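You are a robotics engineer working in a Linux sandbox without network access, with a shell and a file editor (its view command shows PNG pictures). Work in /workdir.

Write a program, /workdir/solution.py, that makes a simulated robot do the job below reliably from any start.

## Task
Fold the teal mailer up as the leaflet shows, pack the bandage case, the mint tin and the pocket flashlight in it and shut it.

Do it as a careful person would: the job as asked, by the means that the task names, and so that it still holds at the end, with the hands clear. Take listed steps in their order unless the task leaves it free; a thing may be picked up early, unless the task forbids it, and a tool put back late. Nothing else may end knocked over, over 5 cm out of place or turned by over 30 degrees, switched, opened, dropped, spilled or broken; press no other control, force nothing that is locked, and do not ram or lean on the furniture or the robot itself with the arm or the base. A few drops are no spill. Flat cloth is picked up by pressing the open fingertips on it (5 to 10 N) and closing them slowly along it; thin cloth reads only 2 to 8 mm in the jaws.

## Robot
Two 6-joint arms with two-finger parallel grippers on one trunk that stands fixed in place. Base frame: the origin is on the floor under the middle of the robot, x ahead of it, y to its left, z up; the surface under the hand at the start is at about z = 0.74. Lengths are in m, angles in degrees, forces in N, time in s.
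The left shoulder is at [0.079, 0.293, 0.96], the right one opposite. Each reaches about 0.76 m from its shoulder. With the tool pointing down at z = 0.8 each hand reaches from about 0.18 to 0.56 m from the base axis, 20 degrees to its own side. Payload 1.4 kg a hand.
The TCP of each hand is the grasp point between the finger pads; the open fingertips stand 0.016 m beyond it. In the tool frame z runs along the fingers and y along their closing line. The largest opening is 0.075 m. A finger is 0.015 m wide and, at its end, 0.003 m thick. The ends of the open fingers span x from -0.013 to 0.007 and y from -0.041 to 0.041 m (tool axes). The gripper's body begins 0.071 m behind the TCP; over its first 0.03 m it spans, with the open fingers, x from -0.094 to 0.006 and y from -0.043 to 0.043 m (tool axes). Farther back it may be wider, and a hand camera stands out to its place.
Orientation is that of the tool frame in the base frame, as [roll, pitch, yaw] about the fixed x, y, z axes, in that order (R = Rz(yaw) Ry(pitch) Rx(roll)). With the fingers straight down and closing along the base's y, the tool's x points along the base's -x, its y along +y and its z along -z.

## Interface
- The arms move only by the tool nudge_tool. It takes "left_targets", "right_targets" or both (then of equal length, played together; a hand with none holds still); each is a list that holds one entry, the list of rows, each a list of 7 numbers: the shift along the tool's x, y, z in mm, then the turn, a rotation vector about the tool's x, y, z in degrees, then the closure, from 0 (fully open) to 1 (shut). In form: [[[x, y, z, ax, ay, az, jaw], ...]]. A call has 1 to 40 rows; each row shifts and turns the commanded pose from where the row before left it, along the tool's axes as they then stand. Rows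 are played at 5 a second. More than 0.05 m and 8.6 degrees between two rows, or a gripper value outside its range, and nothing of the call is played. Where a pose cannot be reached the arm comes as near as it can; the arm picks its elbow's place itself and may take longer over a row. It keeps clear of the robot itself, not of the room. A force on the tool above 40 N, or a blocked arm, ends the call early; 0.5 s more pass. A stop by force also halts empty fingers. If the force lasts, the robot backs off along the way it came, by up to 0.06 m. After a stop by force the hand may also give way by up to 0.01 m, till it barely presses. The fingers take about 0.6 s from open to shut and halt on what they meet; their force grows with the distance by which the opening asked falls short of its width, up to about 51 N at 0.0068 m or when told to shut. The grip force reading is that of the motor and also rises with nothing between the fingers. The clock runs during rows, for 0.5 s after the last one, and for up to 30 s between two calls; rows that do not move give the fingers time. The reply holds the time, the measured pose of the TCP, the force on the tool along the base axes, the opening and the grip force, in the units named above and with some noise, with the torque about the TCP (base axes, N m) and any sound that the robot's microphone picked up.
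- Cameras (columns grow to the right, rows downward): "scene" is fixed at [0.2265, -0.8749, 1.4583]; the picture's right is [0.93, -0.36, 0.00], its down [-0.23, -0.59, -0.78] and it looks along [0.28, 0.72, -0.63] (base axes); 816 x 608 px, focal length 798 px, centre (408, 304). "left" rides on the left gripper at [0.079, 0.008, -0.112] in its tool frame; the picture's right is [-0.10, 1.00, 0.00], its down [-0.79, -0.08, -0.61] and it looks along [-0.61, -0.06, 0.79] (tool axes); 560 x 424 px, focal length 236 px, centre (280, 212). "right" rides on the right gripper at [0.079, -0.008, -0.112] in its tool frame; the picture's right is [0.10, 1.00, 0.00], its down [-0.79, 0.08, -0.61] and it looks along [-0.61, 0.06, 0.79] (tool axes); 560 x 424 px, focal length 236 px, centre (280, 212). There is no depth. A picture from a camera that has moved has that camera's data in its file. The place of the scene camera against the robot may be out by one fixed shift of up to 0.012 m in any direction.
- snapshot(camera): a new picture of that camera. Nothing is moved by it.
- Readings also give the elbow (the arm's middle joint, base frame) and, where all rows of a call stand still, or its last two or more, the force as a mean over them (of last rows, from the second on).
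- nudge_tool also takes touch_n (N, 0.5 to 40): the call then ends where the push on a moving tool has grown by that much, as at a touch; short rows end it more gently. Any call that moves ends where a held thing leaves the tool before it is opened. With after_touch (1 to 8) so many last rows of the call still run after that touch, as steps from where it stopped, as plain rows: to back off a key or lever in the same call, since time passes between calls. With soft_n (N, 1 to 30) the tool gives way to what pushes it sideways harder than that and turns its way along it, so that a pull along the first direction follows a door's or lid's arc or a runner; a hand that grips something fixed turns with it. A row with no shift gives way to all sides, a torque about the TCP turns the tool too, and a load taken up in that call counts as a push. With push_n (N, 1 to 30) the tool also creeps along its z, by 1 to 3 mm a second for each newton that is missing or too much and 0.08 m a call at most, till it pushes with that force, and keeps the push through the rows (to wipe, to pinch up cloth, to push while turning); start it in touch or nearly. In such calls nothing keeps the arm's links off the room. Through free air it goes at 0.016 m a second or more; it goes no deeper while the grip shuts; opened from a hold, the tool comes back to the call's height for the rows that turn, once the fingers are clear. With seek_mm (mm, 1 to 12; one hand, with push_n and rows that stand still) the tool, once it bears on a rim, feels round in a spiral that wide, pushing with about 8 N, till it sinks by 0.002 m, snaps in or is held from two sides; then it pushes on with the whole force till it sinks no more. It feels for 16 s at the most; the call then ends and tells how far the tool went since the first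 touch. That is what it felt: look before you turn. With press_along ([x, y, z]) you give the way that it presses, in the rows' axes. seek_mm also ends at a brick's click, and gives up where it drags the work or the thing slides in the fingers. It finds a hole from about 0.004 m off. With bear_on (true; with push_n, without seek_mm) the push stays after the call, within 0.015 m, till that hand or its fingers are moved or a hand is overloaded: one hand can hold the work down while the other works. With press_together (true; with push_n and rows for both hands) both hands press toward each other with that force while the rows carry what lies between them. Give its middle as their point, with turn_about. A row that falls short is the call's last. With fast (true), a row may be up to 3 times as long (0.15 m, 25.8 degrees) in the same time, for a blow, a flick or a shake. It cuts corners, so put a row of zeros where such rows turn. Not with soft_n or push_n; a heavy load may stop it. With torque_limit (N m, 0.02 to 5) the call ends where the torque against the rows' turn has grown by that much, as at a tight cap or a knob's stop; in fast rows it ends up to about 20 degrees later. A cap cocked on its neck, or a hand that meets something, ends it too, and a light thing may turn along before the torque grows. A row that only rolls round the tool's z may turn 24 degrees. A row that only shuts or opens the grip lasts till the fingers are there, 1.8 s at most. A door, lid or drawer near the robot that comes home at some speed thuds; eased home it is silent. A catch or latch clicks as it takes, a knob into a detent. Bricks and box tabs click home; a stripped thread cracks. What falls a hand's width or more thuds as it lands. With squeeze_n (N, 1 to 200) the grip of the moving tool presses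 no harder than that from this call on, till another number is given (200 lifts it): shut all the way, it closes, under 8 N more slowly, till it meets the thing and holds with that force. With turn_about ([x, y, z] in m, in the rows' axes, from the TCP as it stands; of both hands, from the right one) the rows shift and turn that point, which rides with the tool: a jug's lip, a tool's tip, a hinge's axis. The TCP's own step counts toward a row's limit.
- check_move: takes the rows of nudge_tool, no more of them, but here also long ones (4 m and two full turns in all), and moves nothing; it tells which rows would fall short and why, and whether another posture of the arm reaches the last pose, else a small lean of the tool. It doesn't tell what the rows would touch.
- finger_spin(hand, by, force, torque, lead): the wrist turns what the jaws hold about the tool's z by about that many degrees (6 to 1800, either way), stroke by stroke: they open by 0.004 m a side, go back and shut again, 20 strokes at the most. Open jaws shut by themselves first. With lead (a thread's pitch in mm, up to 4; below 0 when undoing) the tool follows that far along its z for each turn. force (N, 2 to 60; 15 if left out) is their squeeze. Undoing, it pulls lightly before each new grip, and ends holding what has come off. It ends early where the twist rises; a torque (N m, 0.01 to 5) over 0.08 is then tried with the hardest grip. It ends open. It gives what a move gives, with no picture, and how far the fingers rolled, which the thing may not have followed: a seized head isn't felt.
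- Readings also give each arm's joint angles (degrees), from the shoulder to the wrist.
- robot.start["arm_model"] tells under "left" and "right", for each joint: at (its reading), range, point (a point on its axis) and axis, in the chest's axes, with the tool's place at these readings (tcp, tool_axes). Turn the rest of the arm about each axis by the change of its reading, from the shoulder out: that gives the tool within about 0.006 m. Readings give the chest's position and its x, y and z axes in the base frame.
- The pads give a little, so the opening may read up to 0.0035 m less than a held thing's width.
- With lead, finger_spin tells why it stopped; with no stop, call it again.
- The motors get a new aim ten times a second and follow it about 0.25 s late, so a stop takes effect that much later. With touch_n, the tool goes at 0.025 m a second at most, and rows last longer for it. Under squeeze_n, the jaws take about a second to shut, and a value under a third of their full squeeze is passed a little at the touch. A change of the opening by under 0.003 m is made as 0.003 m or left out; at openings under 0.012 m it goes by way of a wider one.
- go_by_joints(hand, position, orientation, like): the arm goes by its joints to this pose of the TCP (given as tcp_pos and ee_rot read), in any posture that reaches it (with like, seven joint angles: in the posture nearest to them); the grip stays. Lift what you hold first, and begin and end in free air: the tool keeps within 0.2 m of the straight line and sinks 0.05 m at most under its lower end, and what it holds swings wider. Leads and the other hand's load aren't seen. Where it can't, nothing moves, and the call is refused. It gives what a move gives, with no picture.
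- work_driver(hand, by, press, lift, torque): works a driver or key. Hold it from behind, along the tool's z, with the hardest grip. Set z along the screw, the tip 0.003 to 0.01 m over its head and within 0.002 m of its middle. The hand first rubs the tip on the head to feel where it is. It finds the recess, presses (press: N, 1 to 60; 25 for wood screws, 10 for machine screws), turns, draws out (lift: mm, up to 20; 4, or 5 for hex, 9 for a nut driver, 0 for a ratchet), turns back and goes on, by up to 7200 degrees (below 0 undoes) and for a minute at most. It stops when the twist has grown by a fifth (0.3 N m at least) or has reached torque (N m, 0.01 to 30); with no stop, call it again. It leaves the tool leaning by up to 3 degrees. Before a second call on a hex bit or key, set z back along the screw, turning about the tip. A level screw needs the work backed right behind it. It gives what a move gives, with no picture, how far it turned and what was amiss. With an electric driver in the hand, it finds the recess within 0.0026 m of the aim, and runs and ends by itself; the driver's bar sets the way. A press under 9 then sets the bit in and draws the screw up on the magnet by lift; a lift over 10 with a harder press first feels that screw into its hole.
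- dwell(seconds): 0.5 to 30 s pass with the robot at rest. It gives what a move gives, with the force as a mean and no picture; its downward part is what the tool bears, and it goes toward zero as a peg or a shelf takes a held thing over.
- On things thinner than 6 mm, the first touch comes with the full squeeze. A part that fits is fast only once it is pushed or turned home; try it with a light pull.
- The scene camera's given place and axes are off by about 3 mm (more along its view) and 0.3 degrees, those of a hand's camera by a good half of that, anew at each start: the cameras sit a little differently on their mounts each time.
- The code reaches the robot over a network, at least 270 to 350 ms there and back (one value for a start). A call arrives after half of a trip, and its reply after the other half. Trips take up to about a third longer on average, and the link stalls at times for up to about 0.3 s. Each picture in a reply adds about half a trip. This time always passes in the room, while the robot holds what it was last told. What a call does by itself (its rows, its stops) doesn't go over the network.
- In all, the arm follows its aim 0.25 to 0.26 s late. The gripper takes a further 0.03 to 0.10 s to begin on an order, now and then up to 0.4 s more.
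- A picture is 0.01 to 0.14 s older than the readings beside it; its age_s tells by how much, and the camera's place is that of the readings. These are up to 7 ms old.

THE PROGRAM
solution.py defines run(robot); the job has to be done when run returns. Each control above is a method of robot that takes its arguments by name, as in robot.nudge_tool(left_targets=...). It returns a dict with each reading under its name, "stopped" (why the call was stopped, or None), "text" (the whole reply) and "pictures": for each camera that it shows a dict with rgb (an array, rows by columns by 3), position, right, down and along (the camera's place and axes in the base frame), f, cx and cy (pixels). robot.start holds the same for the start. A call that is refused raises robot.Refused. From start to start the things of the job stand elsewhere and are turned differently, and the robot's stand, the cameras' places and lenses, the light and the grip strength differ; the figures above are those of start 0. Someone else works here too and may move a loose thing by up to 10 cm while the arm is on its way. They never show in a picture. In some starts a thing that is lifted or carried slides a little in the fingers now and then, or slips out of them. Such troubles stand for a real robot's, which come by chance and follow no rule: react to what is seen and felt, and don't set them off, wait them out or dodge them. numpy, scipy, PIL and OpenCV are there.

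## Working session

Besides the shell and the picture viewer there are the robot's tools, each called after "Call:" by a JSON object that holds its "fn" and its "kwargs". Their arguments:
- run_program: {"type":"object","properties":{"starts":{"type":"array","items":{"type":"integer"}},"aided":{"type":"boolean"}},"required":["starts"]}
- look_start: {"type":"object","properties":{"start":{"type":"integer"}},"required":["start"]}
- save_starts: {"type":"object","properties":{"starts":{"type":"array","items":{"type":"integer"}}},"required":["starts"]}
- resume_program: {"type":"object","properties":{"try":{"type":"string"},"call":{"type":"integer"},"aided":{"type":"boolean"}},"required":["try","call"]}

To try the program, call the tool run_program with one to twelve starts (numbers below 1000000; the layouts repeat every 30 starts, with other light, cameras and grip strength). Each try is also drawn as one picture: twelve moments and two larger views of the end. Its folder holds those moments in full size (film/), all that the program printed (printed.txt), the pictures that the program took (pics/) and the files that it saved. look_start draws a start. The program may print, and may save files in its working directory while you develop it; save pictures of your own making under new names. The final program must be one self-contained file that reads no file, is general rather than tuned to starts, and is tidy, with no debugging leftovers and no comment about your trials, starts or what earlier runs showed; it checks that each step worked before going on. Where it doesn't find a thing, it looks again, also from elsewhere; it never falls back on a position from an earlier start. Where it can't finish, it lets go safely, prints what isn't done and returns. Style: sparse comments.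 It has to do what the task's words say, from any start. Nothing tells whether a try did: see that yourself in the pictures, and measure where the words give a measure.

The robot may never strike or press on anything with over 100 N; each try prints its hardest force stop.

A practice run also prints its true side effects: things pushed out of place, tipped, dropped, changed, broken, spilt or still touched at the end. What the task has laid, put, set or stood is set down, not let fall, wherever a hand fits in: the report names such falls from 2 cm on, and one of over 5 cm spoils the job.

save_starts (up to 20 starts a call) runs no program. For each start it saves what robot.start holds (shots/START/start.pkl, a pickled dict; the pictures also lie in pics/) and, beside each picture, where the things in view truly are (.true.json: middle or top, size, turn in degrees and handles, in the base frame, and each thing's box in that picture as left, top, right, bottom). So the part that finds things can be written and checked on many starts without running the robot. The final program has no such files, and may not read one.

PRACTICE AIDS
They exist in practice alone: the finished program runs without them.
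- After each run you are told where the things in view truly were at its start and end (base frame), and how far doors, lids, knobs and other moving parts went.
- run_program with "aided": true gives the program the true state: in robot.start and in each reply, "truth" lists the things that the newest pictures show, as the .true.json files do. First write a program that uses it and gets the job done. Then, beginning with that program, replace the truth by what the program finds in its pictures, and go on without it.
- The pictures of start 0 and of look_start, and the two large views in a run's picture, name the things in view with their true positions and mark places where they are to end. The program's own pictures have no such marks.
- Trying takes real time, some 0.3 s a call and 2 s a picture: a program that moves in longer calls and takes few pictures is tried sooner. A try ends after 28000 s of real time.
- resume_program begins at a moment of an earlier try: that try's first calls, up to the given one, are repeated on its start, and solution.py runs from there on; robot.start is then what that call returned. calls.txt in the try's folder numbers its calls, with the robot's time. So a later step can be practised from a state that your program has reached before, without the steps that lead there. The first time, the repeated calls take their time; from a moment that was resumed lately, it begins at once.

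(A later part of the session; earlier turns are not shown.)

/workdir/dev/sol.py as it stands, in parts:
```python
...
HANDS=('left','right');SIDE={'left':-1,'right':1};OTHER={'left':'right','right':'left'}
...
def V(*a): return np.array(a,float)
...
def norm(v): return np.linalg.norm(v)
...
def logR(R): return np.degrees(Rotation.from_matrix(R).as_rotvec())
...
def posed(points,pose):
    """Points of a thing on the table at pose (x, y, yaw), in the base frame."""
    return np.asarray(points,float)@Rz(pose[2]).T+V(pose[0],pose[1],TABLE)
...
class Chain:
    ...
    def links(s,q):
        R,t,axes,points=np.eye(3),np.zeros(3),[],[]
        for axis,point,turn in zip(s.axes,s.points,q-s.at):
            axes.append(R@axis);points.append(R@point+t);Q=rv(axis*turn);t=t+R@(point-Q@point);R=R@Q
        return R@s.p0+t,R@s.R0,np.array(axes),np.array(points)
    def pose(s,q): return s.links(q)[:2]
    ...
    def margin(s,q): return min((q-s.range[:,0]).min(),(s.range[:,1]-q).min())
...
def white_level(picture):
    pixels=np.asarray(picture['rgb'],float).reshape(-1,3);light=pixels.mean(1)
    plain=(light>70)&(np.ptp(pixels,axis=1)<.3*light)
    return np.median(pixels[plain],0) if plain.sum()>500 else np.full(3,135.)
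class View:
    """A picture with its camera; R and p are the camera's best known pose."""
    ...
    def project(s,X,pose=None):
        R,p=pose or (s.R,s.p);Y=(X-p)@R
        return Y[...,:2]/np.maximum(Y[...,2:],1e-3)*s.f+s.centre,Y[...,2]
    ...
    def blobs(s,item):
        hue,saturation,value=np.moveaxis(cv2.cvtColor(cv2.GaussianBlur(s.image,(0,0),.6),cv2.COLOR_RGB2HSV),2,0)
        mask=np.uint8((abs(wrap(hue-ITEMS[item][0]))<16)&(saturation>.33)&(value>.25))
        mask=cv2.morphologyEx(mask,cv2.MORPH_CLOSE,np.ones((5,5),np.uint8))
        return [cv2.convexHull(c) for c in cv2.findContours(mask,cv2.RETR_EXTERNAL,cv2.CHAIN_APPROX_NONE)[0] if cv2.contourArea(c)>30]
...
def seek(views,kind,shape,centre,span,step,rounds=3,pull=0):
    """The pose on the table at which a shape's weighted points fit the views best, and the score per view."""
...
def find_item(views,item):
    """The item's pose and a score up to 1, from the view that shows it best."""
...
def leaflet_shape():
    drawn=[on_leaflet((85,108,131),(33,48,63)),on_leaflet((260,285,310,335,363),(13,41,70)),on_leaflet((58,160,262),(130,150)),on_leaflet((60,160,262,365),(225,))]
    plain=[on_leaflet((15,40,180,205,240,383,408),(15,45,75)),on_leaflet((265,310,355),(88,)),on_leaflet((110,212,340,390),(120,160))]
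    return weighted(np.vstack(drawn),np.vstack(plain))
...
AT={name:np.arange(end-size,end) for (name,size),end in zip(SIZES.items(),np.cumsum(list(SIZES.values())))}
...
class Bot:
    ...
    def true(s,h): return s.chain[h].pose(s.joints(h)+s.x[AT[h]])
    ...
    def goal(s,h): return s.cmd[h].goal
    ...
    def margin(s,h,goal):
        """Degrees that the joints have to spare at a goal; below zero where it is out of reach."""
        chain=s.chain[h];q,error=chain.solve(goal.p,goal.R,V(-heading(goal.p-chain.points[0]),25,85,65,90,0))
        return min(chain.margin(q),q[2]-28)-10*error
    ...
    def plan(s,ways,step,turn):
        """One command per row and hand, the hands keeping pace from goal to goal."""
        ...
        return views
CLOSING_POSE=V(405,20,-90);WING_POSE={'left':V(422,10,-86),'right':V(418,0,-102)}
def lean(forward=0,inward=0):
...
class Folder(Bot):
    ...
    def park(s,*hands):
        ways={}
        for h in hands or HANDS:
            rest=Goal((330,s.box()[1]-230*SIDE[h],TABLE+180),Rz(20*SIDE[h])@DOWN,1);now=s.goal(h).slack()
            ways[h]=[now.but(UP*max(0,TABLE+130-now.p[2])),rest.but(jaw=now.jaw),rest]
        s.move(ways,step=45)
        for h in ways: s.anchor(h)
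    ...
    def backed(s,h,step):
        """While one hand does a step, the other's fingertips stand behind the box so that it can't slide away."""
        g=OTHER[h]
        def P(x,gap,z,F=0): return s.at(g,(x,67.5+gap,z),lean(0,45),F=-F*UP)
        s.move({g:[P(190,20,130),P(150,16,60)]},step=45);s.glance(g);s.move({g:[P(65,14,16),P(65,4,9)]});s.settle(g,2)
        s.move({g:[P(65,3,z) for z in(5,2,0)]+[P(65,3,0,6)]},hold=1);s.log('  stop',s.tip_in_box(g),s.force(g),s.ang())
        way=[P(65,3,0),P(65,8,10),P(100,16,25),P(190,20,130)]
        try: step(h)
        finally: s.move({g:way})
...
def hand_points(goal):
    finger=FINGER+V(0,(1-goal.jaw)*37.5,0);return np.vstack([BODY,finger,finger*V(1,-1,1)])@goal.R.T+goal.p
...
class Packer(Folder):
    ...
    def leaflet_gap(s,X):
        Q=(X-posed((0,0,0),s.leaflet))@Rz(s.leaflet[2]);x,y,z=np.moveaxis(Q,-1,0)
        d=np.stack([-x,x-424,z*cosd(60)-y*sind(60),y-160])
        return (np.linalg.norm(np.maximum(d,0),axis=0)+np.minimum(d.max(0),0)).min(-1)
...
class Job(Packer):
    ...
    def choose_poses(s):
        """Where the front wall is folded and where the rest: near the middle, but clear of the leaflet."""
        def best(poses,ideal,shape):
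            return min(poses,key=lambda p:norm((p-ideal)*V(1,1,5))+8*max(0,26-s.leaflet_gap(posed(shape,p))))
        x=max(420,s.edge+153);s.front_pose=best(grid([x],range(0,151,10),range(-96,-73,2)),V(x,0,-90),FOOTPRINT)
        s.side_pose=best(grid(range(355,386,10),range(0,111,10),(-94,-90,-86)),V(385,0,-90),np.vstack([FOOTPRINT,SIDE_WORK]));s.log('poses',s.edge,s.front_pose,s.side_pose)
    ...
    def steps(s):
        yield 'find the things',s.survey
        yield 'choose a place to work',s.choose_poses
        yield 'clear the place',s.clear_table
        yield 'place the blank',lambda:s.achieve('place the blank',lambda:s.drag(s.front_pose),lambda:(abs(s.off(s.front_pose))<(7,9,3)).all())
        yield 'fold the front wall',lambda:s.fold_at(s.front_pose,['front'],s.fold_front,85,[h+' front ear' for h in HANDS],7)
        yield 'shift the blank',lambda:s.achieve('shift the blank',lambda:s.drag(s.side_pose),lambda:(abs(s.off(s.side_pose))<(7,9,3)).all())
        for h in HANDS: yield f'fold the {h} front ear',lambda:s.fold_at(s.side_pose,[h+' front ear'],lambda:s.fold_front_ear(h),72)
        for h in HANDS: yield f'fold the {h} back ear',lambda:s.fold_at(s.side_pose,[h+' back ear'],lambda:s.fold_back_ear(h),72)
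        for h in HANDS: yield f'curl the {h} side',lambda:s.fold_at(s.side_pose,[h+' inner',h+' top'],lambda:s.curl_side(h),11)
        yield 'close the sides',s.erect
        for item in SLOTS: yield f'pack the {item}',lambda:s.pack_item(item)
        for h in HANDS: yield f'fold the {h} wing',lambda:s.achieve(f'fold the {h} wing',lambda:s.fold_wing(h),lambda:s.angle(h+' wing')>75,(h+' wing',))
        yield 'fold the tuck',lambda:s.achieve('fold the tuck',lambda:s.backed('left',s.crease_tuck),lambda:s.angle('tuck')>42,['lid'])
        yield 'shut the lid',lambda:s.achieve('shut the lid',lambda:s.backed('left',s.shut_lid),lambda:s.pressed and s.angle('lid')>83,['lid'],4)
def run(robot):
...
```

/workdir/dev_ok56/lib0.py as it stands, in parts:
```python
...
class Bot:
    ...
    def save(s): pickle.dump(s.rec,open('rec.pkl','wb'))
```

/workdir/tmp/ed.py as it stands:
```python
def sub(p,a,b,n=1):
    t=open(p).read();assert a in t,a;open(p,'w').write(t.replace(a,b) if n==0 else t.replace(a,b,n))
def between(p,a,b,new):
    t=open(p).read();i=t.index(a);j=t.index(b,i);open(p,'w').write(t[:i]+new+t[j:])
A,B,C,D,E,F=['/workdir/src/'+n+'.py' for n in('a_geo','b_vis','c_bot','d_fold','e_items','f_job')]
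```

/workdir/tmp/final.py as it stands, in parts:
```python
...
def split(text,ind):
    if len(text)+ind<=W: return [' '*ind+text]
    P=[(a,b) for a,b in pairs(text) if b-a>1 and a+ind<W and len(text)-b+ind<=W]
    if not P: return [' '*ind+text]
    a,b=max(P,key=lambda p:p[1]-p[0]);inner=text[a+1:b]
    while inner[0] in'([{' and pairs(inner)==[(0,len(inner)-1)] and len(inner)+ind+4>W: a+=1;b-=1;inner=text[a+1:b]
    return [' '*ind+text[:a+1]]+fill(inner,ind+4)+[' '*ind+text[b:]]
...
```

```bash
cd /workdir; sed -n 74,125p runs/121_start76/log.txt | cut -c1-170; ls runs/121_start76/v7[0-5]*; grep -A14 "^CK 697" runs/120_start76/log.txt | cut -c1-120
```

```text
look 676 glance 0.3% (401,32,-89)  | T+15,-11,-2
  wall 9.0 (2,0,1) | T+15,-10,-2
look 681 carry 0.2% (421,14,-85)  | T+14,-11,-2
look 685 glance 0.1% (421,14,-85)  | T+14,-11,-2
  follow (-135,31,121) (2,6,4) 33.5 | T+11,-10,+0 BW=91 LLW=26 L=6
  follow (-134,32,122) (1,4,3) 33.5 | T+11,-10,+0
  follow (-119,25,127) (2,-4,-2) 54.7 | T+10,-10,+0 LLW=45
  follow (-91,14,126) (-3,5,-1) 54.7 | T+11,-10,+0 LLW=98 L=0
  follow (-65,14,127) (-5,10,-2) 43.9 | T+11,-10,+0 LLW=127
  follow (-69,24,123) (-2,0,2) 43.9 | T+11,-10,+0 LLW=130
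  flat 8.6 | T+12,-10,-1 LLW=172
look 700 achieve 0.2% (420,14,-85) lw=90 | T+13,-10,-1 LLW=90
== fold the right wing 700 cpu10
CK 700 fold the right wing 1020s
look 703 glance 0.3% (420,14,-85)  | T+13,-10,-1
  wall 9.0 (-2,2,-2) | T+13,-13,-1
look 710 carry 0.3% (415,2,-101)  | T+14,-11,-1
  searched 0.0816 0.0845 (414,2,-101)
look 714 glance 8.2% (415,2,-101)  | T+13,-11,-1
  follow (131,30,123) (2,6,2) 33.8 | T+9,-10,-3 RLW=33
  follow (115,24,126) (2,-3,-1) 55.1 | T+9,-10,-3 RLW=54
  follow (91,16,127) (2,1,-2) 55.1 | T+9,-10,-3 RLW=92
  follow (68,14,124) (3,9,1) 45.4 | T+10,-10,-2 RLW=120
  follow (68,24,125) (3,-1,-0) 45.4 | T+11,-9,-2 RLW=124
  flat 7.9 | T+11,-9,-2 RLW=172
look 728 achieve 0.0% (415,3,-101) rw=88 | T+11,-10,-2 RLW=89
== fold the tuck 728 cpu11
CK 728 fold the tuck 1069s
STOP 729 row 10 (right hand): the force on the tool passed its limit at 7
TROUBLE stopped in row 10 (right hand): the force on the t | T+11,-10,-2
  anchor left (1,-0,3)
  anchor right (2,2,0)
look 737 achieve 0.0% (414,3,-101)  | T+12,-10,-2
CK 737 fold the tuck 1087s
look 740 glance 0.2% (414,3,-101)  | T+12,-10,-2
STOP 741 row 2 (right hand): the force on the tool passed its limit at 40
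TROUBLE stopped in row 2 (right hand): the force on the to | T+12,-10,-2
  anchor left (1,-0,3)
  anchor right (1,2,0)
look 749 achieve 0.0% (414,3,-101)  | T+12,-10,-2
CK 749 fold the tuck 1107s
look 752 glance 0.2% (414,3,-101)  | T+12,-10,-2
  stop (67,69,-2) (-1,-1,9) | T+12,-10,-2
look 759 glance 0.5% (414,3,-101)  | T+12,-10,-2
  pinch 2.2 | T+14,-9,-3 t1 L=7 TF=18
  swung (-0,-2,-0) 2.2 | T+13,-10,-3 TF=80
  open (0,-2,-3) | T+13,-10,-3 TF=86
  follow (-38,10,179) (3,1,-1) 41.8 | T+13,-10,-3 TF=106
  follow (-38,15,171) (3,1,-2) 41.8 | T+13,-10,-3 TF=119
look 771 achieve 0.8% (414,4,-102) lid=4 tuck=54 | T+13,-11,-2 L=1 TF=62
== shut the lid 771 cpu15
CK 771 shut the lid 1149s
runs/121_start76/v700_achieve.png
runs/121_start76/v703_glance.png
runs/121_start76/v710_carry.png
runs/121_start76/v714_glance.png
runs/121_start76/v728_achieve.png
runs/121_start76/v737_achieve.png
runs/121_start76/v740_glance.png
runs/121_start76/v749_achieve.png
runs/121_start76/v752_glance.png
runs/121_start76/v759_glance.png
CK 697 fold the right wing 894s
look 701 glance 0.3% (421,13,-86)  | T+15,-10,-1
  wall 9.0 (1,-1,-0) | T+15,-11,-1
look 709 carry 0.3% (420,-1,-101)  | T+15,-11,-2
  searched 0.081 0.0806 (420,-1,-101)
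look 715 glance 8.1% (419,-1,-101)  | T+16,-11,-2
  follow (131,29,121) (2,6,4) 33.5 | T+13,-10,-3 RLW=32
  follow (131,31,122) (2,5,3) 33.8 | T+13,-10,-3
  follow (117,27,128) (0,-6,-3) 54.7 | T+13,-10,-3 L=5 RLW=43
  follow (116,24,127) (1,-4,-2) 54.7 | T+13,-10,-3 RLW=46
  follow (92,16,126) (2,2,-1) 54.7 | T+13,-10,-3 L=2 RLW=89
  follow (69,14,124) (2,9,1) 45.0 | T+14,-10,-3 L=-1 RLW=118
  follow (68,23,127) (3,0,-2) 45.0 | T+14,-10,-3 RLW=123
  flat 7.9 | T+15,-10,-3 RLW=172
look 744 achieve 0.0% (419,-1,-101) lid=3 rw=89 | T+15,-10,-3 RLW=90
```

```bash
cd /workdir; grep -m3 "leaflet\|poses" runs/120_start76/log.txt; python3 - <<'E'
import json,glob
for n in range(30):
    for f in glob.glob(f'shots/{n}/**/*scene.true.json',recursive=True):
        d=json.load(open(f));d=d if isinstance(d,list) else d.get('things',d)
        for t in d:
            if 'leaflet' in t['name']: print(n,t['centre'],t['yaw'],t.get('size'))
E
ls runs/121_start76/film
```

```text
leaflet (481,-224,-84) (68,74,59)
look 14 locate_leaflet 0.3% (280,-3,-113)  | T+5,+5,-0
leaflet (491,-220,-85) (61) (469,-225,-81) (80)
00_0s.png
01_75s.png
02_137s.png
03_309s.png
04_613s.png
05_775s.png
06_893s.png
07_976s.png
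08_1040s.png
09_1125s.png
10_1154s.png
11_1207s.png
```

View /workdir/runs/121_start76/v740_glance.png

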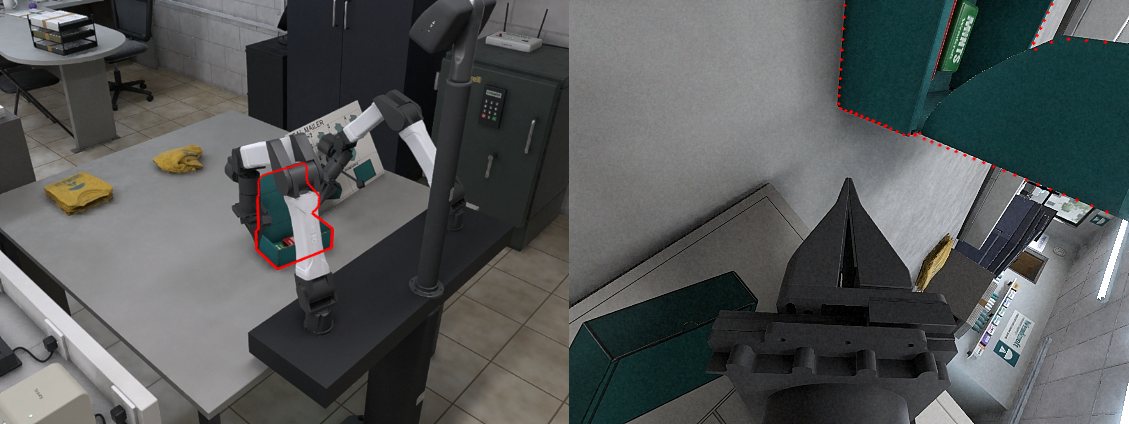

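```bash
cd /workdir; ls shots/0 shots/0/* | head -20; python3 - <<'E'
import json,glob
f=glob.glob('shots/16/**/*.true.json',recursive=True);print(f)
d=json.load(open([x for x in f if 'scene' in x][0]));print(type(d), [t['name'] for t in (d if isinstance(d,list) else d[list(d)[0]])][:30] if isinstance(d,list) else list(d))
E
grep -h "^leaflet.*(.*(.*(.*(" runs/112*/log.txt runs/120*/log.txt; grep -h "^poses" runs/112*/log.txt runs/120*/log.txt; ls tmp/*.py
```

```text
shots/0/start.pkl

shots/0:
pics
start.pkl

shots/0/pics:
000_left.json
000_left.png
000_left.true.json
000_right.json
000_right.png
000_right.true.json
000_scene.json
000_scene.png
000_scene.true.json
['shots/16/pics/000_scene.true.json', 'shots/16/pics/000_right.true.json', 'shots/16/pics/000_left.true.json']
<class 'dict'> ['time_s', 'things']
leaflet (712,-50,-106) (93) (721,-42,-106) (88)
leaflet (680,-62,-96) (93) (680,-56,-94) (81)
leaflet (743,-165,-84) (94) (724,-192,-77) (66)
leaflet (650,-106,-98) (83) (663,-98,-98) (79)
leaflet (542,-304,-83) (93) (543,-326,-82) (85)
leaflet (668,-161,-105) (91) (669,-167,-104) (79)
leaflet (759,-221,-106) (92) (756,-239,-104) (67)
leaflet (668,-300,-77) (91) (672,-322,-75) (77)
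leaflet (677,-148,-95) (95) (676,-164,-93) (73)
leaflet (639,-281,-89) (94) (626,-299,-85) (67)
leaflet (629,-246,-80) (93) (622,-263,-77) (66)
leaflet (826,-104,-104) (91) (843,-95,-105) (71)
leaflet (491,-220,-85) (61) (469,-225,-81) (80)
leaflet (753,-82,-83) (94) (749,-104,-80) (65)
poses 284.0 (437,50,-86) (365,20,-90)
poses 228.0 (420,70,-92) (375,30,-86)
poses 238.0 (420,0,-90) (385,0,-90)
poses 228.0 (420,60,-86) (375,10,-90)
poses 228.0 (420,0,-90) (385,0,-90)
poses 228.0 (420,0,-88) (385,0,-90)
poses 228.0 (420,0,-90) (385,0,-90)
poses 228.0 (420,0,-90) (385,0,-90)
poses 228.0 (420,0,-90) (385,0,-90)
poses 228.0 (420,0,-90) (385,0,-90)
poses 228.0 (420,0,-90) (385,0,-90)
poses 288.0 (441,0,-90) (385,0,-90)
poses 228.0 (420,50,-96) (355,70,-86)
poses 278.0 (431,10,-86) (385,0,-90)
tmp/build.py
tmp/cal1.py
tmp/cal2.py
tmp/e.py
tmp/ed.py
tmp/exp.py
tmp/exp1.py
tmp/fake.py
tmp/final.py
tmp/final_out.py
tmp/geo.py
tmp/gv.py
tmp/gv2.py
tmp/job_hook.py
tmp/mont.py
tmp/off.py
tmp/reach.py
tmp/rec.py
tmp/rect.py
tmp/sheet.py
tmp/stiff.py
tmp/stiff2.py
tmp/stub.py
tmp/t1.py
tmp/t10.py
tmp/t11.py
tmp/t2.py
tmp/t3.py
tmp/t4.py
tmp/t5.py
tmp/t6.py
tmp/t7.py
tmp/t8.py
tmp/t9.py
tmp/top.py
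```

```bash
cd /workdir; python3 - <<'E'
import json,glob,numpy as np
L={}
for n in range(30):
    for f in glob.glob(f'shots/{n}/pics/*.true.json'):
        for t in json.load(open(f))['things']:
            if 'leaflet' in t['name']: L[n]=(t['centre'],t.get('yaw'),t.get('size'))
for n in sorted(L): print(n,L[n])
E
for d in runs/112* runs/120*; do echo -n "$d "; grep "^leaflet.*(.*(.*(.*(" $d/log.txt; done; cat tmp/fake.py | head -40
```

```text
runs/112_start100 leaflet (712,-50,-106) (93) (721,-42,-106) (88)
runs/112_start61 leaflet (680,-62,-96) (93) (680,-56,-94) (81)
runs/112_start67 leaflet (743,-165,-84) (94) (724,-192,-77) (66)
runs/112_start68 leaflet (650,-106,-98) (83) (663,-98,-98) (79)
runs/112_start71 leaflet (542,-304,-83) (93) (543,-326,-82) (85)
runs/112_start72 leaflet (668,-161,-105) (91) (669,-167,-104) (79)
runs/112_start73 leaflet (759,-221,-106) (92) (756,-239,-104) (67)
runs/112_start74 leaflet (668,-300,-77) (91) (672,-322,-75) (77)
runs/112_start75 leaflet (677,-148,-95) (95) (676,-164,-93) (73)
runs/112_start77 leaflet (639,-281,-89) (94) (626,-299,-85) (67)
runs/112_start78 leaflet (629,-246,-80) (93) (622,-263,-77) (66)
runs/112_start80 leaflet (826,-104,-104) (91) (843,-95,-105) (71)
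runs/120_start76 leaflet (491,-220,-85) (61) (469,-225,-81) (80)
runs/120_start82 leaflet (753,-82,-83) (94) (749,-104,-80) (65)
import pickle,sys
for f in('a_geo','b_vis','c_bot','d_fold'): exec(open(f'/workdir/src/{f}.py').read())
class Rb: start=pickle.load(open('/workdir/shots/0/start.pkl','rb'))
class Fake(Folder):
    rec=None;stage=''
    def log(s,*a): pass
    ang=check=log_limit=peek=log
    def look(s,*a,**k): pass
    def move(s,ways,step=30,turn=7,hold=0,**k):
        for h,p in s.plan(ways,step,turn).items():
            s.cmd[h]=p[-1];s.rec+=[(s.stage,h,c) for c in p[1:]]
        s.clicks=2
    def true(s,h): return (s.goal(h).p,s.goal(h).R) if h in s.cmd else Folder.true(s,h)
    def opening(s,h): return 9
def record(pose):
    s=Fake(Rb);s.rec=[];s.x[AT['box']]=pose;s.park();s.rec=[]
    def go(n,f,*a): s.stage=n;f(*a);s.park()
    go('front',s.fold_front)
    for h in HANDS: go('fear'+h[0],s.fold_front_ear,h)
    for h in HANDS: go('bear'+h[0],s.fold_back_ear,h)
    for h in HANDS: go('curl'+h[0],s.curl_side,h)
    go('sides',s.close_sides)
    return s
def handpts(jaw):
    F=[(x,(1-jaw)*37.5+t,z) for x,z,t in((6,16,2.5),(-4,16,2.5),(-25,-8,6),(6,-8,6),(-50,-30,13),(6,-30,13),(-94,-52,21),(6,-60,24))];F=np.array(F)
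    return np.vstack([F,F*[1,-1,1],grid((-94,6),(-43,43),(-95,-71)),grid((-80,-10),(-32,32),(-200,-140)),grid((76,100),(-18,18),(-133,-109))])
```

```bash
cd /workdir; cat > tmp/leaf.py <<'E'
import sys,glob,pickle;sys.path.insert(0,'/workdir/dev')
from sol import *
for d in sys.argv[1:]:
    last=None;out=[]
    for f in sorted(glob.glob(d+'/ck_*.pkl')):
        c=pickle.load(open(f,'rb'));t=c['T'].get('leaflet')
        if t and (t['centre'],t['yaw'])!=last: last=t['centre'],t['yaw'];out.append(f"{f[-7:-4]}:{t['centre'][0]*1000:.0f},{t['centre'][1]*1000:.0f},{t['yaw']:.0f}")
    print(d[5:],'est',posed((212,74,0),c['leaflet'])[:2].round(),c['leaflet'][2].round(),*out)
E
python3 tmp/leaf.py runs/120* runs/112* runs/1*start106
```

```text
120_start76 est [ 576. -422.] -81.0 014:594,-408,-85 838:629,-395,-93
120_start82 est [ 851. -284.] -83.0
112_start100 est [ 725. -274.] -106.0 022:746,-266,-108 473:752,-269,-110
112_start61 est [ 731. -280.] -96.0 452:739,-274,-97
112_start67 est [ 837. -369.] -84.0
112_start68 est [ 696. -326.] -98.0 471:715,-307,-99
112_start71 est [ 641. -506.] -83.0 366:662,-503,-84
112_start72 est [ 686. -385.] -105.0 040:702,-389,-106
112_start73 est [ 771. -446.] -106.0 356:793,-450,-107
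112_start74 est [ 788. -489.] -77.0 532:804,-484,-78
112_start75 est [ 732. -366.] -95.0 307:748,-370,-96
112_start77 est [ 715. -492.] -89.0 025:731,-491,-90
112_start78 est [ 741. -441.] -80.0
112_start80 est [ 848. -327.] -104.0 395:863,-327,-106
108_start106 est [ 571. -404.] -85.0 007:594,-408,-85
```

```bash
cd /workdir; cat > tmp/leafs.py <<'E'
import sys,pickle;sys.path.insert(0,'/workdir/dev')
from sol import *
out={}
for n in range(30):
    st=pickle.load(open(f'/workdir/shots/{n}/start.pkl','rb'));p=st['pictures']['scene']
    v=View('scene',p,white_level(p));pose,sc=seek([v],'print',leaflet_shape(),(720,-200,-90),(324,324,50),(12,12,5))
    out[n]=pose;print(n,pose.round(),sc.round(2),end=' | ')
pickle.dump(out,open('/workdir/tmp/leafs.pkl','wb'))
E
python3 tmp/leafs.py
cat > tmp/clear.py <<'E'
import sys,pickle,inspect,glob
for f in sorted(glob.glob('/workdir/src/?_*.py')): exec(open(f).read())
OPEN={'pry':60,'take_ear':2,'fold_front_ear':2,'seat':9,'take_wall':9,'crease_tuck':2,'take_lid':40,'tuck_in':35}
class Fake(Job):
    def __init__(s,ck):
        s.__dict__.update(pickle.load(open(ck,'rb')));s.rec=[];s.last={'left_gripper_force':0,'right_gripper_force':0};s.adrift=set()
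    def log(s,*a): pass
    ang=check=log_limit=peek=tab=call=settle=log
    def look(s,*a,**k): pass
    def force(s,h): return V(0,0,28)
    def move(s,ways,step=30,turn=7,hold=0,**k):
        tag=[f.function for f in inspect.stack()[1:6] if f.function not in('work','follow','<lambda>','go','<module>')][:2]
        for h,p in s.plan(ways,step,turn).items():
            s.cmd[h]=p[-1];s.rec+=[(s.stage+':'+'/'.join(tag),h,c) for c in p[1:]]
        s.clicks=2
    def true(s,h): return s.goal(h).p,s.goal(h).R
    def opening(s,h): return OPEN.get(inspect.stack()[1].function,9)
    def go(s,n,f,*a): s.stage=n;f(*a);s.park()
    def points(s,h,c):
        P=s.chain[h].links(c.q+s.x[AT[h]])[3];arm=np.vstack([np.linspace(P[2],P[3],6),np.linspace(P[3],P[4],3)])
        return hand_points(c.goal),arm
def late(s):
    for h in HANDS: s.go('wing'+h[0],s.fold_wing,h)
    s.go('tuck',s.backed,'left',s.crease_tuck);s.go('lid',s.backed,'left',s.shut_lid)
def gaps(s):
    out={}
    for tag,h,c in s.rec:
        H,A=s.points(h,c);g=min(s.leaflet_gap(H),s.leaflet_gap(A)-35);k=tag+':'+h[0];out[k]=min(out.get(k,999),g)
    return out
LEAF=pickle.load(open('/workdir/tmp/leafs.pkl','rb'))
if __name__=='__main__':
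    for n in map(int,sys.argv[1:]) if sys.argv[1:] else LEAF:
        s=Fake('/workdir/runs/120_start76/ck_388.pkl');s.leaflet=LEAF[n]
        if s.leaflet_gap(V(400,-100,760)[None])>260: continue
        s.edge=228;s.choose_poses();s.x[AT['box']]=s.side_pose
        s.go('sides',s.close_sides);late(s)
        print(n,LEAF[n].round(),s.side_pose,{k:round(v) for k,v in gaps(s).items() if v<25})
E
python3 tmp/clear.py
```

```text
0 [ 721. -165.  -98.] [0.95] | 1 [683. -71. -95.] [0.88] | 2 [ 704. -135.  -98.] [0.91] | 3 [ 784. -241.  -96.] [0.94] | 4 [585. -95. -69.] [0.94] | 5 [ 527. -185.  -81.] [0.93] | 6 [ 839. -213. -103.] [0.89] | 7 [ 741. -159.  -84.] [0.94] | 8 [632. -99. -94.] [0.72] | 9 [ 648. -267.  -88.] [0.93] | 10 [ 720.  -53. -106.] [0.89] | 11 [ 556. -296.  -83.] [0.94] | 12 [ 676. -176. -104.] [0.91] | 13 [ 749. -225. -105.] [0.9] | 14 [ 656. -285.  -77.] [0.93] | 15 [ 677. -152.  -96.] [0.9] | 16 [ 471. -193.  -84.] [0.94] | 17 [ 629. -276.  -89.] [0.92] | 18 [ 624. -280.  -78.] [0.5] | 19 [ 596. -303.  -84.] [0.94] | 20 [ 819. -109. -104.] [0.9] | 21 [ 731. -233.  -89.] [0.94] | 22 [755. -96. -83.] [0.94] | 23 [ 760. -213. -104.] [0.91] | 24 [ 667. -196.  -82.] [0.92] | 25 [ 524. -151.  -69.] [0.94] | 26 [ 668. -301.  -76.] [0.92] | 27 [ 623. -111.  -93.] [0.89] | 28 [ 613. -152.  -87.] [0.79] | 29 [672. -89. -79.] [0.94] | Traceback (most recent call last):
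  File "/workdir/tmp/clear.py", line 33, in <module>
    s=Fake('/workdir/runs/120_start76/ck_388.pkl');s.leaflet=LEAF[n]
  File "/workdir/tmp/clear.py", line 6, in __init__
    s.__dict__.update(pickle.load(open(ck,'rb')));s.rec=[];s.last={'left_gripper_force':0,'right_gripper_force':0};s.adrift=set()
                      ~~~~~~~~~~~^^^^^^^^^^^^^^^
ModuleNotFoundError: No module named 'sol'
```

```bash
cd /workdir; sed -i "1a sys.path.insert(0,'/workdir/dev')" tmp/clear.py; python3 tmp/clear.py 4 5 8 10 11 16 25 27 28 1
```

```text
4 [585. -95. -69.] [355  70 -86] {}
5 [ 527. -185.  -81.] [375  20 -94] {'tuck:backed/late:r': -2, 'lid:backed/late:r': -2}
8 [632. -99. -94.] [365  20 -90] {}
11 [ 556. -296.  -83.] [385   0 -90] {}
16 [ 471. -193.  -84.] [355  90 -86] {'tuck:backed/late:r': -39, 'lid:backed/late:r': -39}
25 [ 524. -151.  -69.] [355  50 -90] {'tuck:backed/late:r': -4, 'lid:backed/late:r': -4}
27 [ 623. -111.  -93.] [355  10 -90] {}
28 [ 613. -152.  -87.] [375  20 -90] {}
1 [683. -71. -95.] [365  20 -86] {}
```

```bash
cd /workdir; python3 - <<'E'
exec(open('tmp/ed.py').read())
sub(D,"s.move({g:[P(190,20,130),P(150,16,60)]},step=45)","s.move({g:[P(130,20,130),P(115,16,55)]},step=45)")
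sub(D,"P(100,16,25),P(190,20,130)]","P(100,16,25),P(130,20,130)]")
E
cat > tmp/c2.py <<'E'
exec(open('/workdir/tmp/clear.py').read().split("if __name__")[0])
for pose in((418,0,-102),(418,30,-102),(418,60,-102),(405,30,-102),(405,50,-108),(418,30,-108),(418,0,-108)):
    WING_POSE['right']=V(*pose)
    s=Fake('/workdir/runs/120_start76/ck_697.pkl');s.go('wingr',s.fold_wing,'right');s.go('tuck',s.backed,'left',s.crease_tuck);s.go('lid',s.backed,'left',s.shut_lid)
    m={}
    for tag,h,c in s.rec:
        k=tag.split(':')[0]+h[0];p,R=s.chain[h].pose(c.q+s.x[AT[h]]);e=norm(logR(R.T@c.goal.R))
        m[k]=np.minimum(m.get(k,V(99,99,0,999)),V(s.chain[h].margin(c.q),c.q[2],-e,c.goal.p[0]))
    g=[]
    for n in(16,5,25,4): s.leaflet=LEAF[n];g.append(round(min(gaps(s).values())))
    print(pose,g,{k:v.round().astype(int).tolist()[:3] for k,v in m.items()})
E
python3 tmp/c2.py
```

```text
(418, 0, -102) [-39, -2, -4, 63] {'wingrl': [30, 99, 0], 'wingrr': [17, 96, 0], 'tuckr': [24, 86, 0], 'tuckl': [3, 62, 0], 'lidr': [24, 86, 0], 'lidl': [19, 30, 0]}
(418, 30, -102) [-25, 5, -2, 54] {'wingrl': [30, 99, 0], 'wingrr': [17, 96, 0], 'tuckr': [23, 87, 0], 'tuckl': [-2, 70, 0], 'lidr': [23, 87, 0], 'lidl': [27, 48, 0]}
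(418, 60, -102) [-10, 17, 1, 45] {'wingrl': [30, 99, 0], 'wingrr': [17, 96, 0], 'tuckr': [23, 86, 0], 'tuckl': [-3, 77, -1], 'lidr': [23, 86, 0], 'lidl': [30, 59, 0]}
(405, 30, -102) [-18, 15, 8, 64] {'wingrl': [30, 99, 0], 'wingrr': [17, 96, 0], 'tuckr': [23, 91, 0], 'tuckl': [-3, 74, 0], 'lidr': [23, 91, 0], 'lidl': [29, 53, 0]}
(405, 50, -108) [2, 36, 23, 77] {'wingrl': [30, 99, 0], 'wingrr': [17, 96, 0], 'tuckr': [23, 96, 0], 'tuckl': [-3, 80, -2], 'lidr': [23, 96, 0], 'lidl': [28, 62, 0]}
(418, 30, -108) [-19, 17, 6, 71] {'wingrl': [30, 99, 0], 'wingrr': [17, 96, 0], 'tuckr': [23, 95, 0], 'tuckl': [-3, 72, -1], 'lidr': [23, 95, 0], 'lidl': [30, 51, 0]}
(418, 0, -108) [-24, 10, 13, 80] {'wingrl': [30, 99, 0], 'wingrr': [17, 96, 0], 'tuckr': [24, 95, 0], 'tuckl': [0, 64, 0], 'lidr': [24, 95, 0], 'lidl': [23, 36, 0]}
```

```bash
cd /workdir; cat > tmp/c2.py <<'E'
exec(open('/workdir/tmp/clear.py').read().split("if __name__")[0])
for r,l in(((418,0,-102),(418,0,-78)),((420,0,-98),(418,0,-78)),((422,-10,-94),(418,0,-78)),((420,0,-98),(422,10,-80)),((420,0,-98),(425,10,-82))):
    WING_POSE.update(right=V(*r),left=V(*l))
    s=Fake('/workdir/runs/120_start76/ck_654.pkl')
    for h in HANDS[::-1]: s.go('wing'+h[0],s.fold_wing,h)
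    s.go('tuck',s.backed,'right',s.crease_tuck);s.go('lid',s.backed,'right',s.shut_lid)
    m={};worst=(99,)
    for tag,h,c in s.rec:
        k=tag.split(':')[0]+h[0];p,R=s.chain[h].pose(c.q+s.x[AT[h]]);e=norm(logR(R.T@c.goal.R))
        m[k]=np.minimum(m.get(k,V(99,99,0,999)),V(s.chain[h].margin(c.q),c.q[2],-e,c.goal.p[0]))
        if s.chain[h].margin(c.q)<worst[0]: worst=(round(s.chain[h].margin(c.q)),tag,c.q.round(),c.goal.tip().round())
    g=[]
    for n in(16,5,25,4): s.leaflet=LEAF[n];G=gaps(s);k=min(G,key=G.get);g.append((k[:14],round(G[k])))
    print(r,l,g,{k:v.round().astype(int).tolist()[:2] for k,v in m.items()},worst)
print(s.chain['left'].range,s.chain['right'].range)
E
python3 tmp/c2.py
```

```text
(418, 0, -102) (418, 0, -78) [('wingr:fold_win', 53), ('wingr:fold_win', 99), ('wingr:fold_win', 99), ('wingr:fold_win', 154)] {'wingrl': [30, 99], 'wingrr': [17, 94], 'winglr': [24, 99], 'wingll': [18, 99], 'tuckl': [30, 88], 'tuckr': [10, 60], 'lidl': [30, 88], 'lidr': [12, 29]} (10, 'tuck:crease_tuck/backed', array([ 54.,  42., 135., -78., 133., -88.]), array([440., -31., 909.]))
(420, 0, -98) (418, 0, -78) [('wingr:fold_win', 35), ('wingr:fold_win', 88), ('wingr:fold_win', 87), ('wingr:fold_win', 147)] {'wingrl': [30, 99], 'wingrr': [17, 88], 'winglr': [24, 99], 'wingll': [18, 99], 'tuckl': [30, 88], 'tuckr': [10, 60], 'lidl': [30, 88], 'lidr': [12, 29]} (10, 'tuck:crease_tuck/backed', array([ 54.,  42., 135., -78., 133., -88.]), array([440., -31., 909.]))
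(422, -10, -94) (418, 0, -78) [('wingr:fold_win', 14), ('wingr:fold_win', 70), ('wingr:fold_win', 78), ('wingr:fold_win', 140)] {'wingrl': [30, 99], 'wingrr': [16, 73], 'winglr': [24, 99], 'wingll': [18, 98], 'tuckl': [30, 88], 'tuckr': [10, 60], 'lidl': [30, 88], 'lidr': [12, 29]} (10, 'tuck:crease_tuck/backed', array([ 54.,  42., 135., -78., 133., -88.]), array([440., -31., 909.]))
(420, 0, -98) (422, 10, -80) [('wingr:fold_win', 35), ('wingr:fold_win', 88), ('wingr:fold_win', 87), ('wingr:fold_win', 147)] {'wingrl': [30, 99], 'wingrr': [17, 88], 'winglr': [24, 99], 'wingll': [17, 93], 'tuckl': [30, 82], 'tuckr': [13, 54], 'lidl': [30, 82], 'lidr': [13, 26]} (13, 'lid:take_lid/tuck_in', array([ 43.,  52.,  26.,  75., 107., -64.]), array([478.,  10., 995.]))
(420, 0, -98) (425, 10, -82) [('wingr:fold_win', 35), ('wingr:fold_win', 88), ('wingr:fold_win', 87), ('wingr:fold_win', 147)] {'wingrl': [30, 99], 'wingrr': [17, 88], 'winglr': [24, 99], 'wingll': [17, 86], 'tuckl': [30, 76], 'tuckr': [14, 52], 'lidl': [30, 76], 'lidr': [13, 26]} (13, 'lid:come_over/take_lid', array([ 43.,  52.,  26.,  75., 108., -63.]), array([481.,   8., 995.]))
[[-148.  173.]
 [ -88.  118.]
 [   2.  175.]
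 [ -88.   88.]
 [   2.  178.]
 [-118.  118.]] [[-148.  173.]
 [ -88.  118.]
 [   2.  175.]
 [ -88.   88.]
 [   2.  178.]
 [-118.  118.]]
```

```bash
cd /workdir; python3 - <<'E'
exec(open('tmp/ed.py').read())
sub(D,"s.move({g:[P(130,20,130),P(115,16,55)]},step=45)","s.move({g:[P(190,20,130),P(150,16,60)]},step=45)")
sub(D,"P(100,16,25),P(130,20,130)]","P(100,16,25),P(190,20,130)]")
sub(D,"WING_POSE={'left':V(422,10,-86),'right':V(418,0,-102)}","WING_POSE={'right':V(418,0,-102),'left':V(418,0,-78)}")
sub(F,"for h in HANDS: yield f'fold the {h} wing'","for h in WING_POSE: yield f'fold the {h} wing'")
sub(F,"s.backed('left',s.crease_tuck)","s.backed('right',s.crease_tuck)")
sub(F,"s.backed('left',s.shut_lid)","s.backed('right',s.shut_lid)")
sub('tmp/clear.py',"for h in HANDS: s.go('wing'","for h in WING_POSE: s.go('wing'")
sub('tmp/clear.py',"s.go('tuck',s.backed,'left',s.crease_tuck);s.go('lid',s.backed,'left',s.shut_lid)","s.go('tuck',s.backed,'right',s.crease_tuck);s.go('lid',s.backed,'right',s.shut_lid)")
sub('tmp/clear.py',"s.edge=228;s.choose_poses();s.x[AT['box']]=s.side_pose","""s.edge=284;s.choose_poses();s.x[-len(CREASES):]=0;s.x[AT['box']]=s.front_pose;s.go('front',s.fold_front);s.x[AT['box']]=s.side_pose
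        for f in(s.fold_front_ear,s.fold_back_ear,s.curl_side):
            for h in HANDS: s.go(f.__name__+h[0],f,h)
        s.x[-len(CREASES):]=A0""")
sub('tmp/clear.py',"s.leaflet=LEAF[n]\n","s.leaflet=LEAF[n];A0=s.x[-len(CREASES):].copy()\n")
sub('tmp/clear.py',"v<25","v<40")
E
python3 tmp/clear.py 4 5 8 10 11 16 25 27 28 1 19 29
```

```text
Traceback (most recent call last):
  File "/workdir/tmp/clear.py", line 36, in <module>
    s.edge=284;s.choose_poses();s.x[-len(CREASES):]=0;s.x[AT['box']]=s.front_pose;s.go('front',s.fold_front);s.x[AT['box']]=s.side_pose
                                                                                  ~~~~^^^^^^^^^^^^^^^^^^^^^^
  File "/workdir/tmp/clear.py", line 19, in go
    def go(s,n,f,*a): s.stage=n;f(*a);s.park()
                                ~^^^^
  File "<string>", line 102, in fold_front
  File "<string>", line 96, in pry
TypeError: Fake.log() got an unexpected keyword argument 'seconds'
```

```bash
cd /workdir; sed -i 's/def log(s,\*a): pass/def log(s,*a,**k): pass/' tmp/clear.py; python3 tmp/clear.py 4 5 8 10 11 16 25 27 28 1 19 29
```

```text
4 [585. -95. -69.] [355  70 -86] {}
5 [ 527. -185.  -81.] [375  20 -94] {'fold_back_earr:lift/fold_back_ear:r': 29, 'fold_back_earr:sweep/fold_back_ear:r': 27}
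8 [632. -99. -94.] [365  20 -90] {}
11 [ 556. -296.  -83.] [385   0 -90] {}
16 [ 471. -193.  -84.] [355  90 -86] {}
25 [ 524. -151.  -69.] [355  50 -90] {'fold_back_earr:lift/fold_back_ear:r': 30, 'fold_back_earr:sweep/fold_back_ear:r': 28}
27 [ 623. -111.  -93.] [355  10 -90] {}
28 [ 613. -152.  -87.] [375  20 -90] {}
1 [683. -71. -95.] [365  20 -86] {}
29 [672. -89. -79.] [385  10 -86] {}
```

```bash
cd /workdir; for d in runs/112* runs/120*; do echo -n "${d:5} "; grep "  inside" $d/log.txt | awk '$3>0.5{printf "%s ",$2}'; grep "  put" $d/log.txt | awk '{printf "%s ",$2}'; echo; done; grep -h -B1 "^  sight" runs/112*/log.txt | grep "^  sight" | wc -l; grep -c "held thing left" runs/112*/log.txt
```

```text
112_start100 (-47,3,14) (8,0,14) (-182030,214782,19497) (52,6,14) (2,-0,-1) (-3,-1,-9) (-1,-0,-4) (2,-2,-0) (3,0,-4) 
112_start61 (-49,2,14) (7,-1,14) (-186590,214652,19821) (61,-7,14) (0,0,-5) (-0,1,-1) (-1,0,-4) (2,-2,-1) (2,1,-2) 
112_start67 (-54,7,14) (7,-1,14) (-182717,215106,21091) (56,1,14) (4,0,1) (-0,1,-6) (1,-1,-2) (2,2,-4) 
112_start68 (-48,6,14) (10,8,14) (-177478,210878,19882) (70,-5,14) (3,-1,-1) (2,-1,-3) (2,-1,-5) (1,-2,-2) (1,2,-4) 
112_start71 (-54,0,14) (6,4,14) (64,0,14) (2,0,-1) (2,-2,-2) (1,-0,-6) (1,-0,-3) (0,1,-3) 
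112_start72 (-53,7,14) (6,4,14) (-168138,211498,21022) (65,5,14) (-2,-1,-10) (3,-1,1) (-0,-1,-6) (1,-0,-2) (-1,-1,-4) 
112_start73 (-53,13,14) (6,2,14) (-175397,213828,20257) (61,-2,14) (1,0,-2) (-1,1,-5) (0,-0,-2) (1,0,-3) 
112_start74 (-51,2,14) (8,4,14) (-172735,215797,22248) (67,0,14) (4,-2,-0) (-1,0,-5) (-1,0,-0) (-0,-0,-4) 
112_start75 (-54,7,14) (10,6,14) (63,-3,14) (2,0,-1) (-0,-0,-6) (-3,0,-11) (1,1,-4) 
112_start77 (-47,7,14) (5,4,14) (70,-3,14) (-0,0,-3) (1,0,-0) (0,-1,-7) (-0,0,-5) (0,-1,-3) (2,-0,-3) 
112_start78 (-53,14,14) (10,7,14) (-180227,216572,21601) (55,2,14) (4,-0,0) (3,1,1) (-1,0,-5) (2,-2,-1) (-1,-0,-5) 
112_start80 (-54,10,14) (7,2,14) (-183100,216627,19522) (55,-4,14) (-3,-0,-12) (-0,-2,-7) (2,-1,-1) (1,0,-4) 
120_start76 (9,1,14) (-49,4,14) (55,6,14) (3,1,2) (3,-1,-3) (-1,1,-6) (2,-0,-5) 
120_start82 (5,0,14) (-292,127,14) (-295,132,14) (-51,10,14) (-171972,215718,20583) (64,5,14) (4,-2,-0) (1,-0,-3) (3,-2,0) (-1,-1,-4) (1,1,-3) 
66
runs/112_start100/log.txt:1
runs/112_start61/log.txt:1
runs/112_start67/log.txt:2
runs/112_start68/log.txt:1
runs/112_start71/log.txt:0
runs/112_start72/log.txt:0
runs/112_start73/log.txt:0
runs/112_start74/log.txt:6
runs/112_start75/log.txt:0
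runs/112_start77/log.txt:0
runs/112_start78/log.txt:1
runs/112_start80/log.txt:1
```

```bash
cd /workdir; sed -n '/== pack the mint tin/,/== pack the pocket/p' runs/120_start82/log.txt | cut -c1-130; grep -h -B3 "held thing left" runs/112_start74/log.txt | grep -v "^look" | cut -c1-110 | head -30
```

```text
== pack the mint tin 637 cpu41
CK 637 pack the mint tin 809s
look 640 sight 0.0% (415,13,-88)  | T+7,+0,+1
  sight mint tin (556,331,-68) 0.766 T+0,-0,+12 z0
look 643 sight 0.0% (415,13,-88)  | T+7,+0,+1
  sight mint tin (548,316,-60) 0.817 T+3,+7,+4 z0
  down {'turn': 0, 'tilt': 26, 'slant': 0} (3,-0,0) (1,1,3)
look 662 see_inside 0.1% (415,13,-88)  | T+7,+0,+1
  inside (-292,127,14) 1.03
look 667 see_inside 0.0% (415,13,-88)  | T+7,+0,+1
  inside (-295,132,14) 1.2
look 672 hunt 0.0% (416,12,-88)  | T+6,+1,+1
  item mint tin (551,319,-60) 0.303 T+1,+4,+3 z0
look 677 hunt 0.0% (416,12,-88)  | T+6,+1,+1
  item mint tin (551,319,-58) 0.349 T+1,+4,+1 z0
look 682 hunt 0.0% (416,12,-88)  | T+6,+1,+1
  item mint tin None 0.0 
look 687 hunt 0.0% (416,12,-88)  | T+6,+1,+1
  item mint tin (549,319,-56) 0.714 T+3,+4,-1 z0
look 692 hunt 0.0% (416,12,-88)  | T+6,+1,+1
  item mint tin (545,315,-62) 0.653 T+7,+8,+5 z0
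look 697 hunt 0.0% (416,11,-88)  | T+6,+2,+1
  item mint tin (548,321,54) 0.718 T+4,+2,+69 z0
look 702 hunt 0.0% (416,11,-88)  | T+6,+2,+1
  item mint tin (552,317,-54) 0.753 T+0,+6,-3 z0
look 707 achieve 0.0% (416,11,-88)  | T+6,+2,+1
CK 707 pack the mint tin 888s
look 710 sight 0.0% (416,11,-88)  | T+6,+2,+1
  sight mint tin (549,323,-58) 0.878 T+3,+0,+1 z0
  down {'turn': 0, 'tilt': 26, 'slant': 0} (2,-1,-1) (-0,-1,5)
  picked 41.5 (-0,-1,1) T+5,+1,+0 z26
look 722 glance 0.1% (416,11,-88)  | T+6,+2,+1
  put (-1,-1,-4) (-3,1,6) 41.5
look 739 see_inside 0.1% (416,11,-88)  | T+7,+2,+1
  inside (-51,10,14) 0.96
look 744 achieve 0.0% (416,11,-88)  | T+7,+2,+1
== pack the pocket flashlight 744 cpu46
CK 334 rolled 610s
  pinched 14 (99,-37,82) tab 94.4,3.3 o90.4 t56 g10.6/4 F0,-4,21 FW90 BW86
  pinched 19 (100,-38,81) tab 96.8,2.8 o90.3 t61 g8.8/7 F-1,-4,24 FW90 BW86
STOP 339 row 3 (right hand): the held thing left the tool; the commanded 
STOP 340 row 1 (right hand): the held thing left the tool; the commanded 
--
  in (-0,6,1) 27.5 | T+13,-0,+1
CK 364 rolled 674s
  pinched 14 (-97,-39,85) tab 96.8,2.9 o90.4 t59 g8.6/24 F1,-4,21 FW90 BW88
STOP 368 row 3 (left hand): the held thing left the tool; the commanded p
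--
  down (4,-1,4) 32.8 | T+16,+1,-0 L=51
  down (5,-1,6) 32.8 | T+16,+1,-0 L=59
  down (5,-3,7) 23.2 | T+21,+0,-0 L=68 TF=105
STOP 563 row 1 (left hand): the held thing left the tool; the commanded p
TROUBLE stopped in row 1 (left hand): the held thing left  | T+30,-2,-1 L=76 TF=101
STOP 564 row 1 (left hand): the held thing left the tool; the commanded p
```

```bash
cd /workdir; ls runs/120_start82/pics | wc -l; grep -n "snapshot" runs/120_start82/calls.txt | awk '{print NR, $0}' | awk -F'[: ]' '$2>=636 && $2<=712' | tr '\n' ';' | cut -c1-1500; ls runs/120_start82/pics | sed -n '1,8p'; sed -n '/^CK 0/,$p' /dev/null; grep -m4 "item mint" runs/120_start82/log.txt
```

```text
448
146 636:636 809.6 s snapshot;147 637:637 810.1 s snapshot;148 640:640 814.6 s snapshot;149 643:643 818.1 s snapshot;150 662:662 844.1 s snapshot;151 667:667 852.8 s snapshot;152 670:670 856.4 s snapshot;153 671:671 856.9 s snapshot;154 672:672 857.4 s snapshot;155 675:675 860.4 s snapshot;156 676:676 860.9 s snapshot;157 677:677 861.4 s snapshot;158 680:680 865.3 s snapshot;159 681:681 865.8 s snapshot;160 682:682 866.4 s snapshot;161 685:685 869.7 s snapshot;162 686:686 870.2 s snapshot;163 687:687 870.6 s snapshot;164 690:690 874.1 s snapshot;165 691:691 874.6 s snapshot;166 692:692 875.1 s snapshot;167 695:695 878.4 s snapshot;168 696:696 878.9 s snapshot;169 697:697 879.3 s snapshot;170 700:700 883.3 s snapshot;171 701:701 883.8 s snapshot;172 702:702 884.2 s snapshot;173 705:705 887.8 s snapshot;174 706:706 888.3 s snapshot;175 707:707 888.8 s snapshot;176 710:710 892.9 s snapshot;
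000_left.json
000_left.png
000_right.json
000_right.png
000_scene.json
000_scene.png
003_scene.json
003_scene.png
  item mint tin (596,393,-52) 0.48 T+7,+4,-3 z0
  item mint tin (590,403,28) 0.616 T+13,-6,-83 z0
  item mint tin (600,398,-54) 0.742 T+3,-1,-1 z0
  item mint tin (551,319,-60) 0.303 T+1,+4,+3 z0
```

```bash
cd /workdir; cat > tmp/tin.py <<'E'
import sys,glob,json;sys.path.insert(0,'/workdir/dev')
from sol import *
from PIL import Image
d='runs/120_start82/pics/';fs=sorted(glob.glob(d+'*.png'))
def load(f):
    j=json.load(open(f[:-4]+'.json'));j['rgb']=np.array(Image.open(f).convert('RGB'));return j
print([f[-13:] for f in fs if 635<int(f.split('/')[-1][:3])<712], list(load(fs[0])))
E
python3 tmp/tin.py
```

```text
['644_scene.png', '/645_left.png', '/662_left.png', '665_scene.png', '/666_left.png', '667_right.png', '/670_left.png', '/673_left.png', '/692_left.png', '698_right.png', '701_scene.png', '/702_left.png', '703_right.png', '706_scene.png', '/707_left.png', '708_right.png', '711_scene.png'] ['position', 'right', 'down', 'along', 'f', 'cx', 'cy', 'age_s', 'rgb']
```

```bash
cd /workdir; cat >> tmp/tin.py <<'E'
white={n:white_level(load(d+f'000_{n}.png')) for n in CAMERAS}
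ims=[]
for f in fs:
    k=int(f.split('/')[-1][:3])
    if not(665<k<745 and 'left' in f): continue
    v=View('left',load(f),white['left']);c,_=v.project(V(545,322,750));c=c.astype(int)
    if not(0<c[0]<v.w and 0<c[1]<v.h): continue
    im=np.array(Image.open(f).convert('RGB'));o=im.copy()
    for h in v.blobs('mint tin'): cv2.polylines(o,[h],True,(255,0,0))
    hsv=cv2.cvtColor(v.image,cv2.COLOR_RGB2HSV)
    cr=lambda a:cv2.resize(np.pad(a,((60,60),(60,60),(0,0)))[c[1]+15:c[1]+105,c[0]+15:c[0]+105],None,fx=2,fy=2,interpolation=cv2.INTER_NEAREST)
    ims.append(np.vstack([cr(im),cr(o)]));print(k,c,find_item([v],'mint tin'))
Image.fromarray(np.hstack(ims[:8])).save('tmp/a.png')
E
python3 tmp/tin.py | tail -12
```

```text
670 [165 200] (array([556.72557859, 338.69235768, -60.        ]), np.float64(0.7393622978535705))
673 [255 145] (array([551.6666194 , 320.46629883, -64.        ]), np.float64(0.8141545061812255))
692 [478 153] (array([597.93371577, 350.75696474, -64.        ]), np.float64(0.8370056253768902))
702 [306 229] (array([554.123678  , 319.96479797, -64.        ]), np.float64(0.3079356173107961))
707 [311 226] (array([544.33677511, 320.42510853, -60.        ]), np.float64(0.3457702952697784))
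712 [281 232] (None, 0)
717 [195 240] (array([527.18409768, 316.32503154, -64.        ]), np.float64(0.6638992106203327))
722 [301 192] (array([547.9575224 , 320.93022679, -64.        ]), np.float64(0.6568889958534097))
727 [390 217] (array([586.00935164, 327.83334762, -62.        ]), np.float64(0.7788440138144996))
732 [423 182] (array([553.96307931, 319.01891002, -58.        ]), np.float64(0.7551436282017013))
737 [382 215] (array([569.93432512, 319.8482541 , -62.        ]), np.float64(0.7726599461201464))
741 [269 132] (array([553.22090795, 324.10423904, -60.        ]), np.float64(0.8613846060453039))
```

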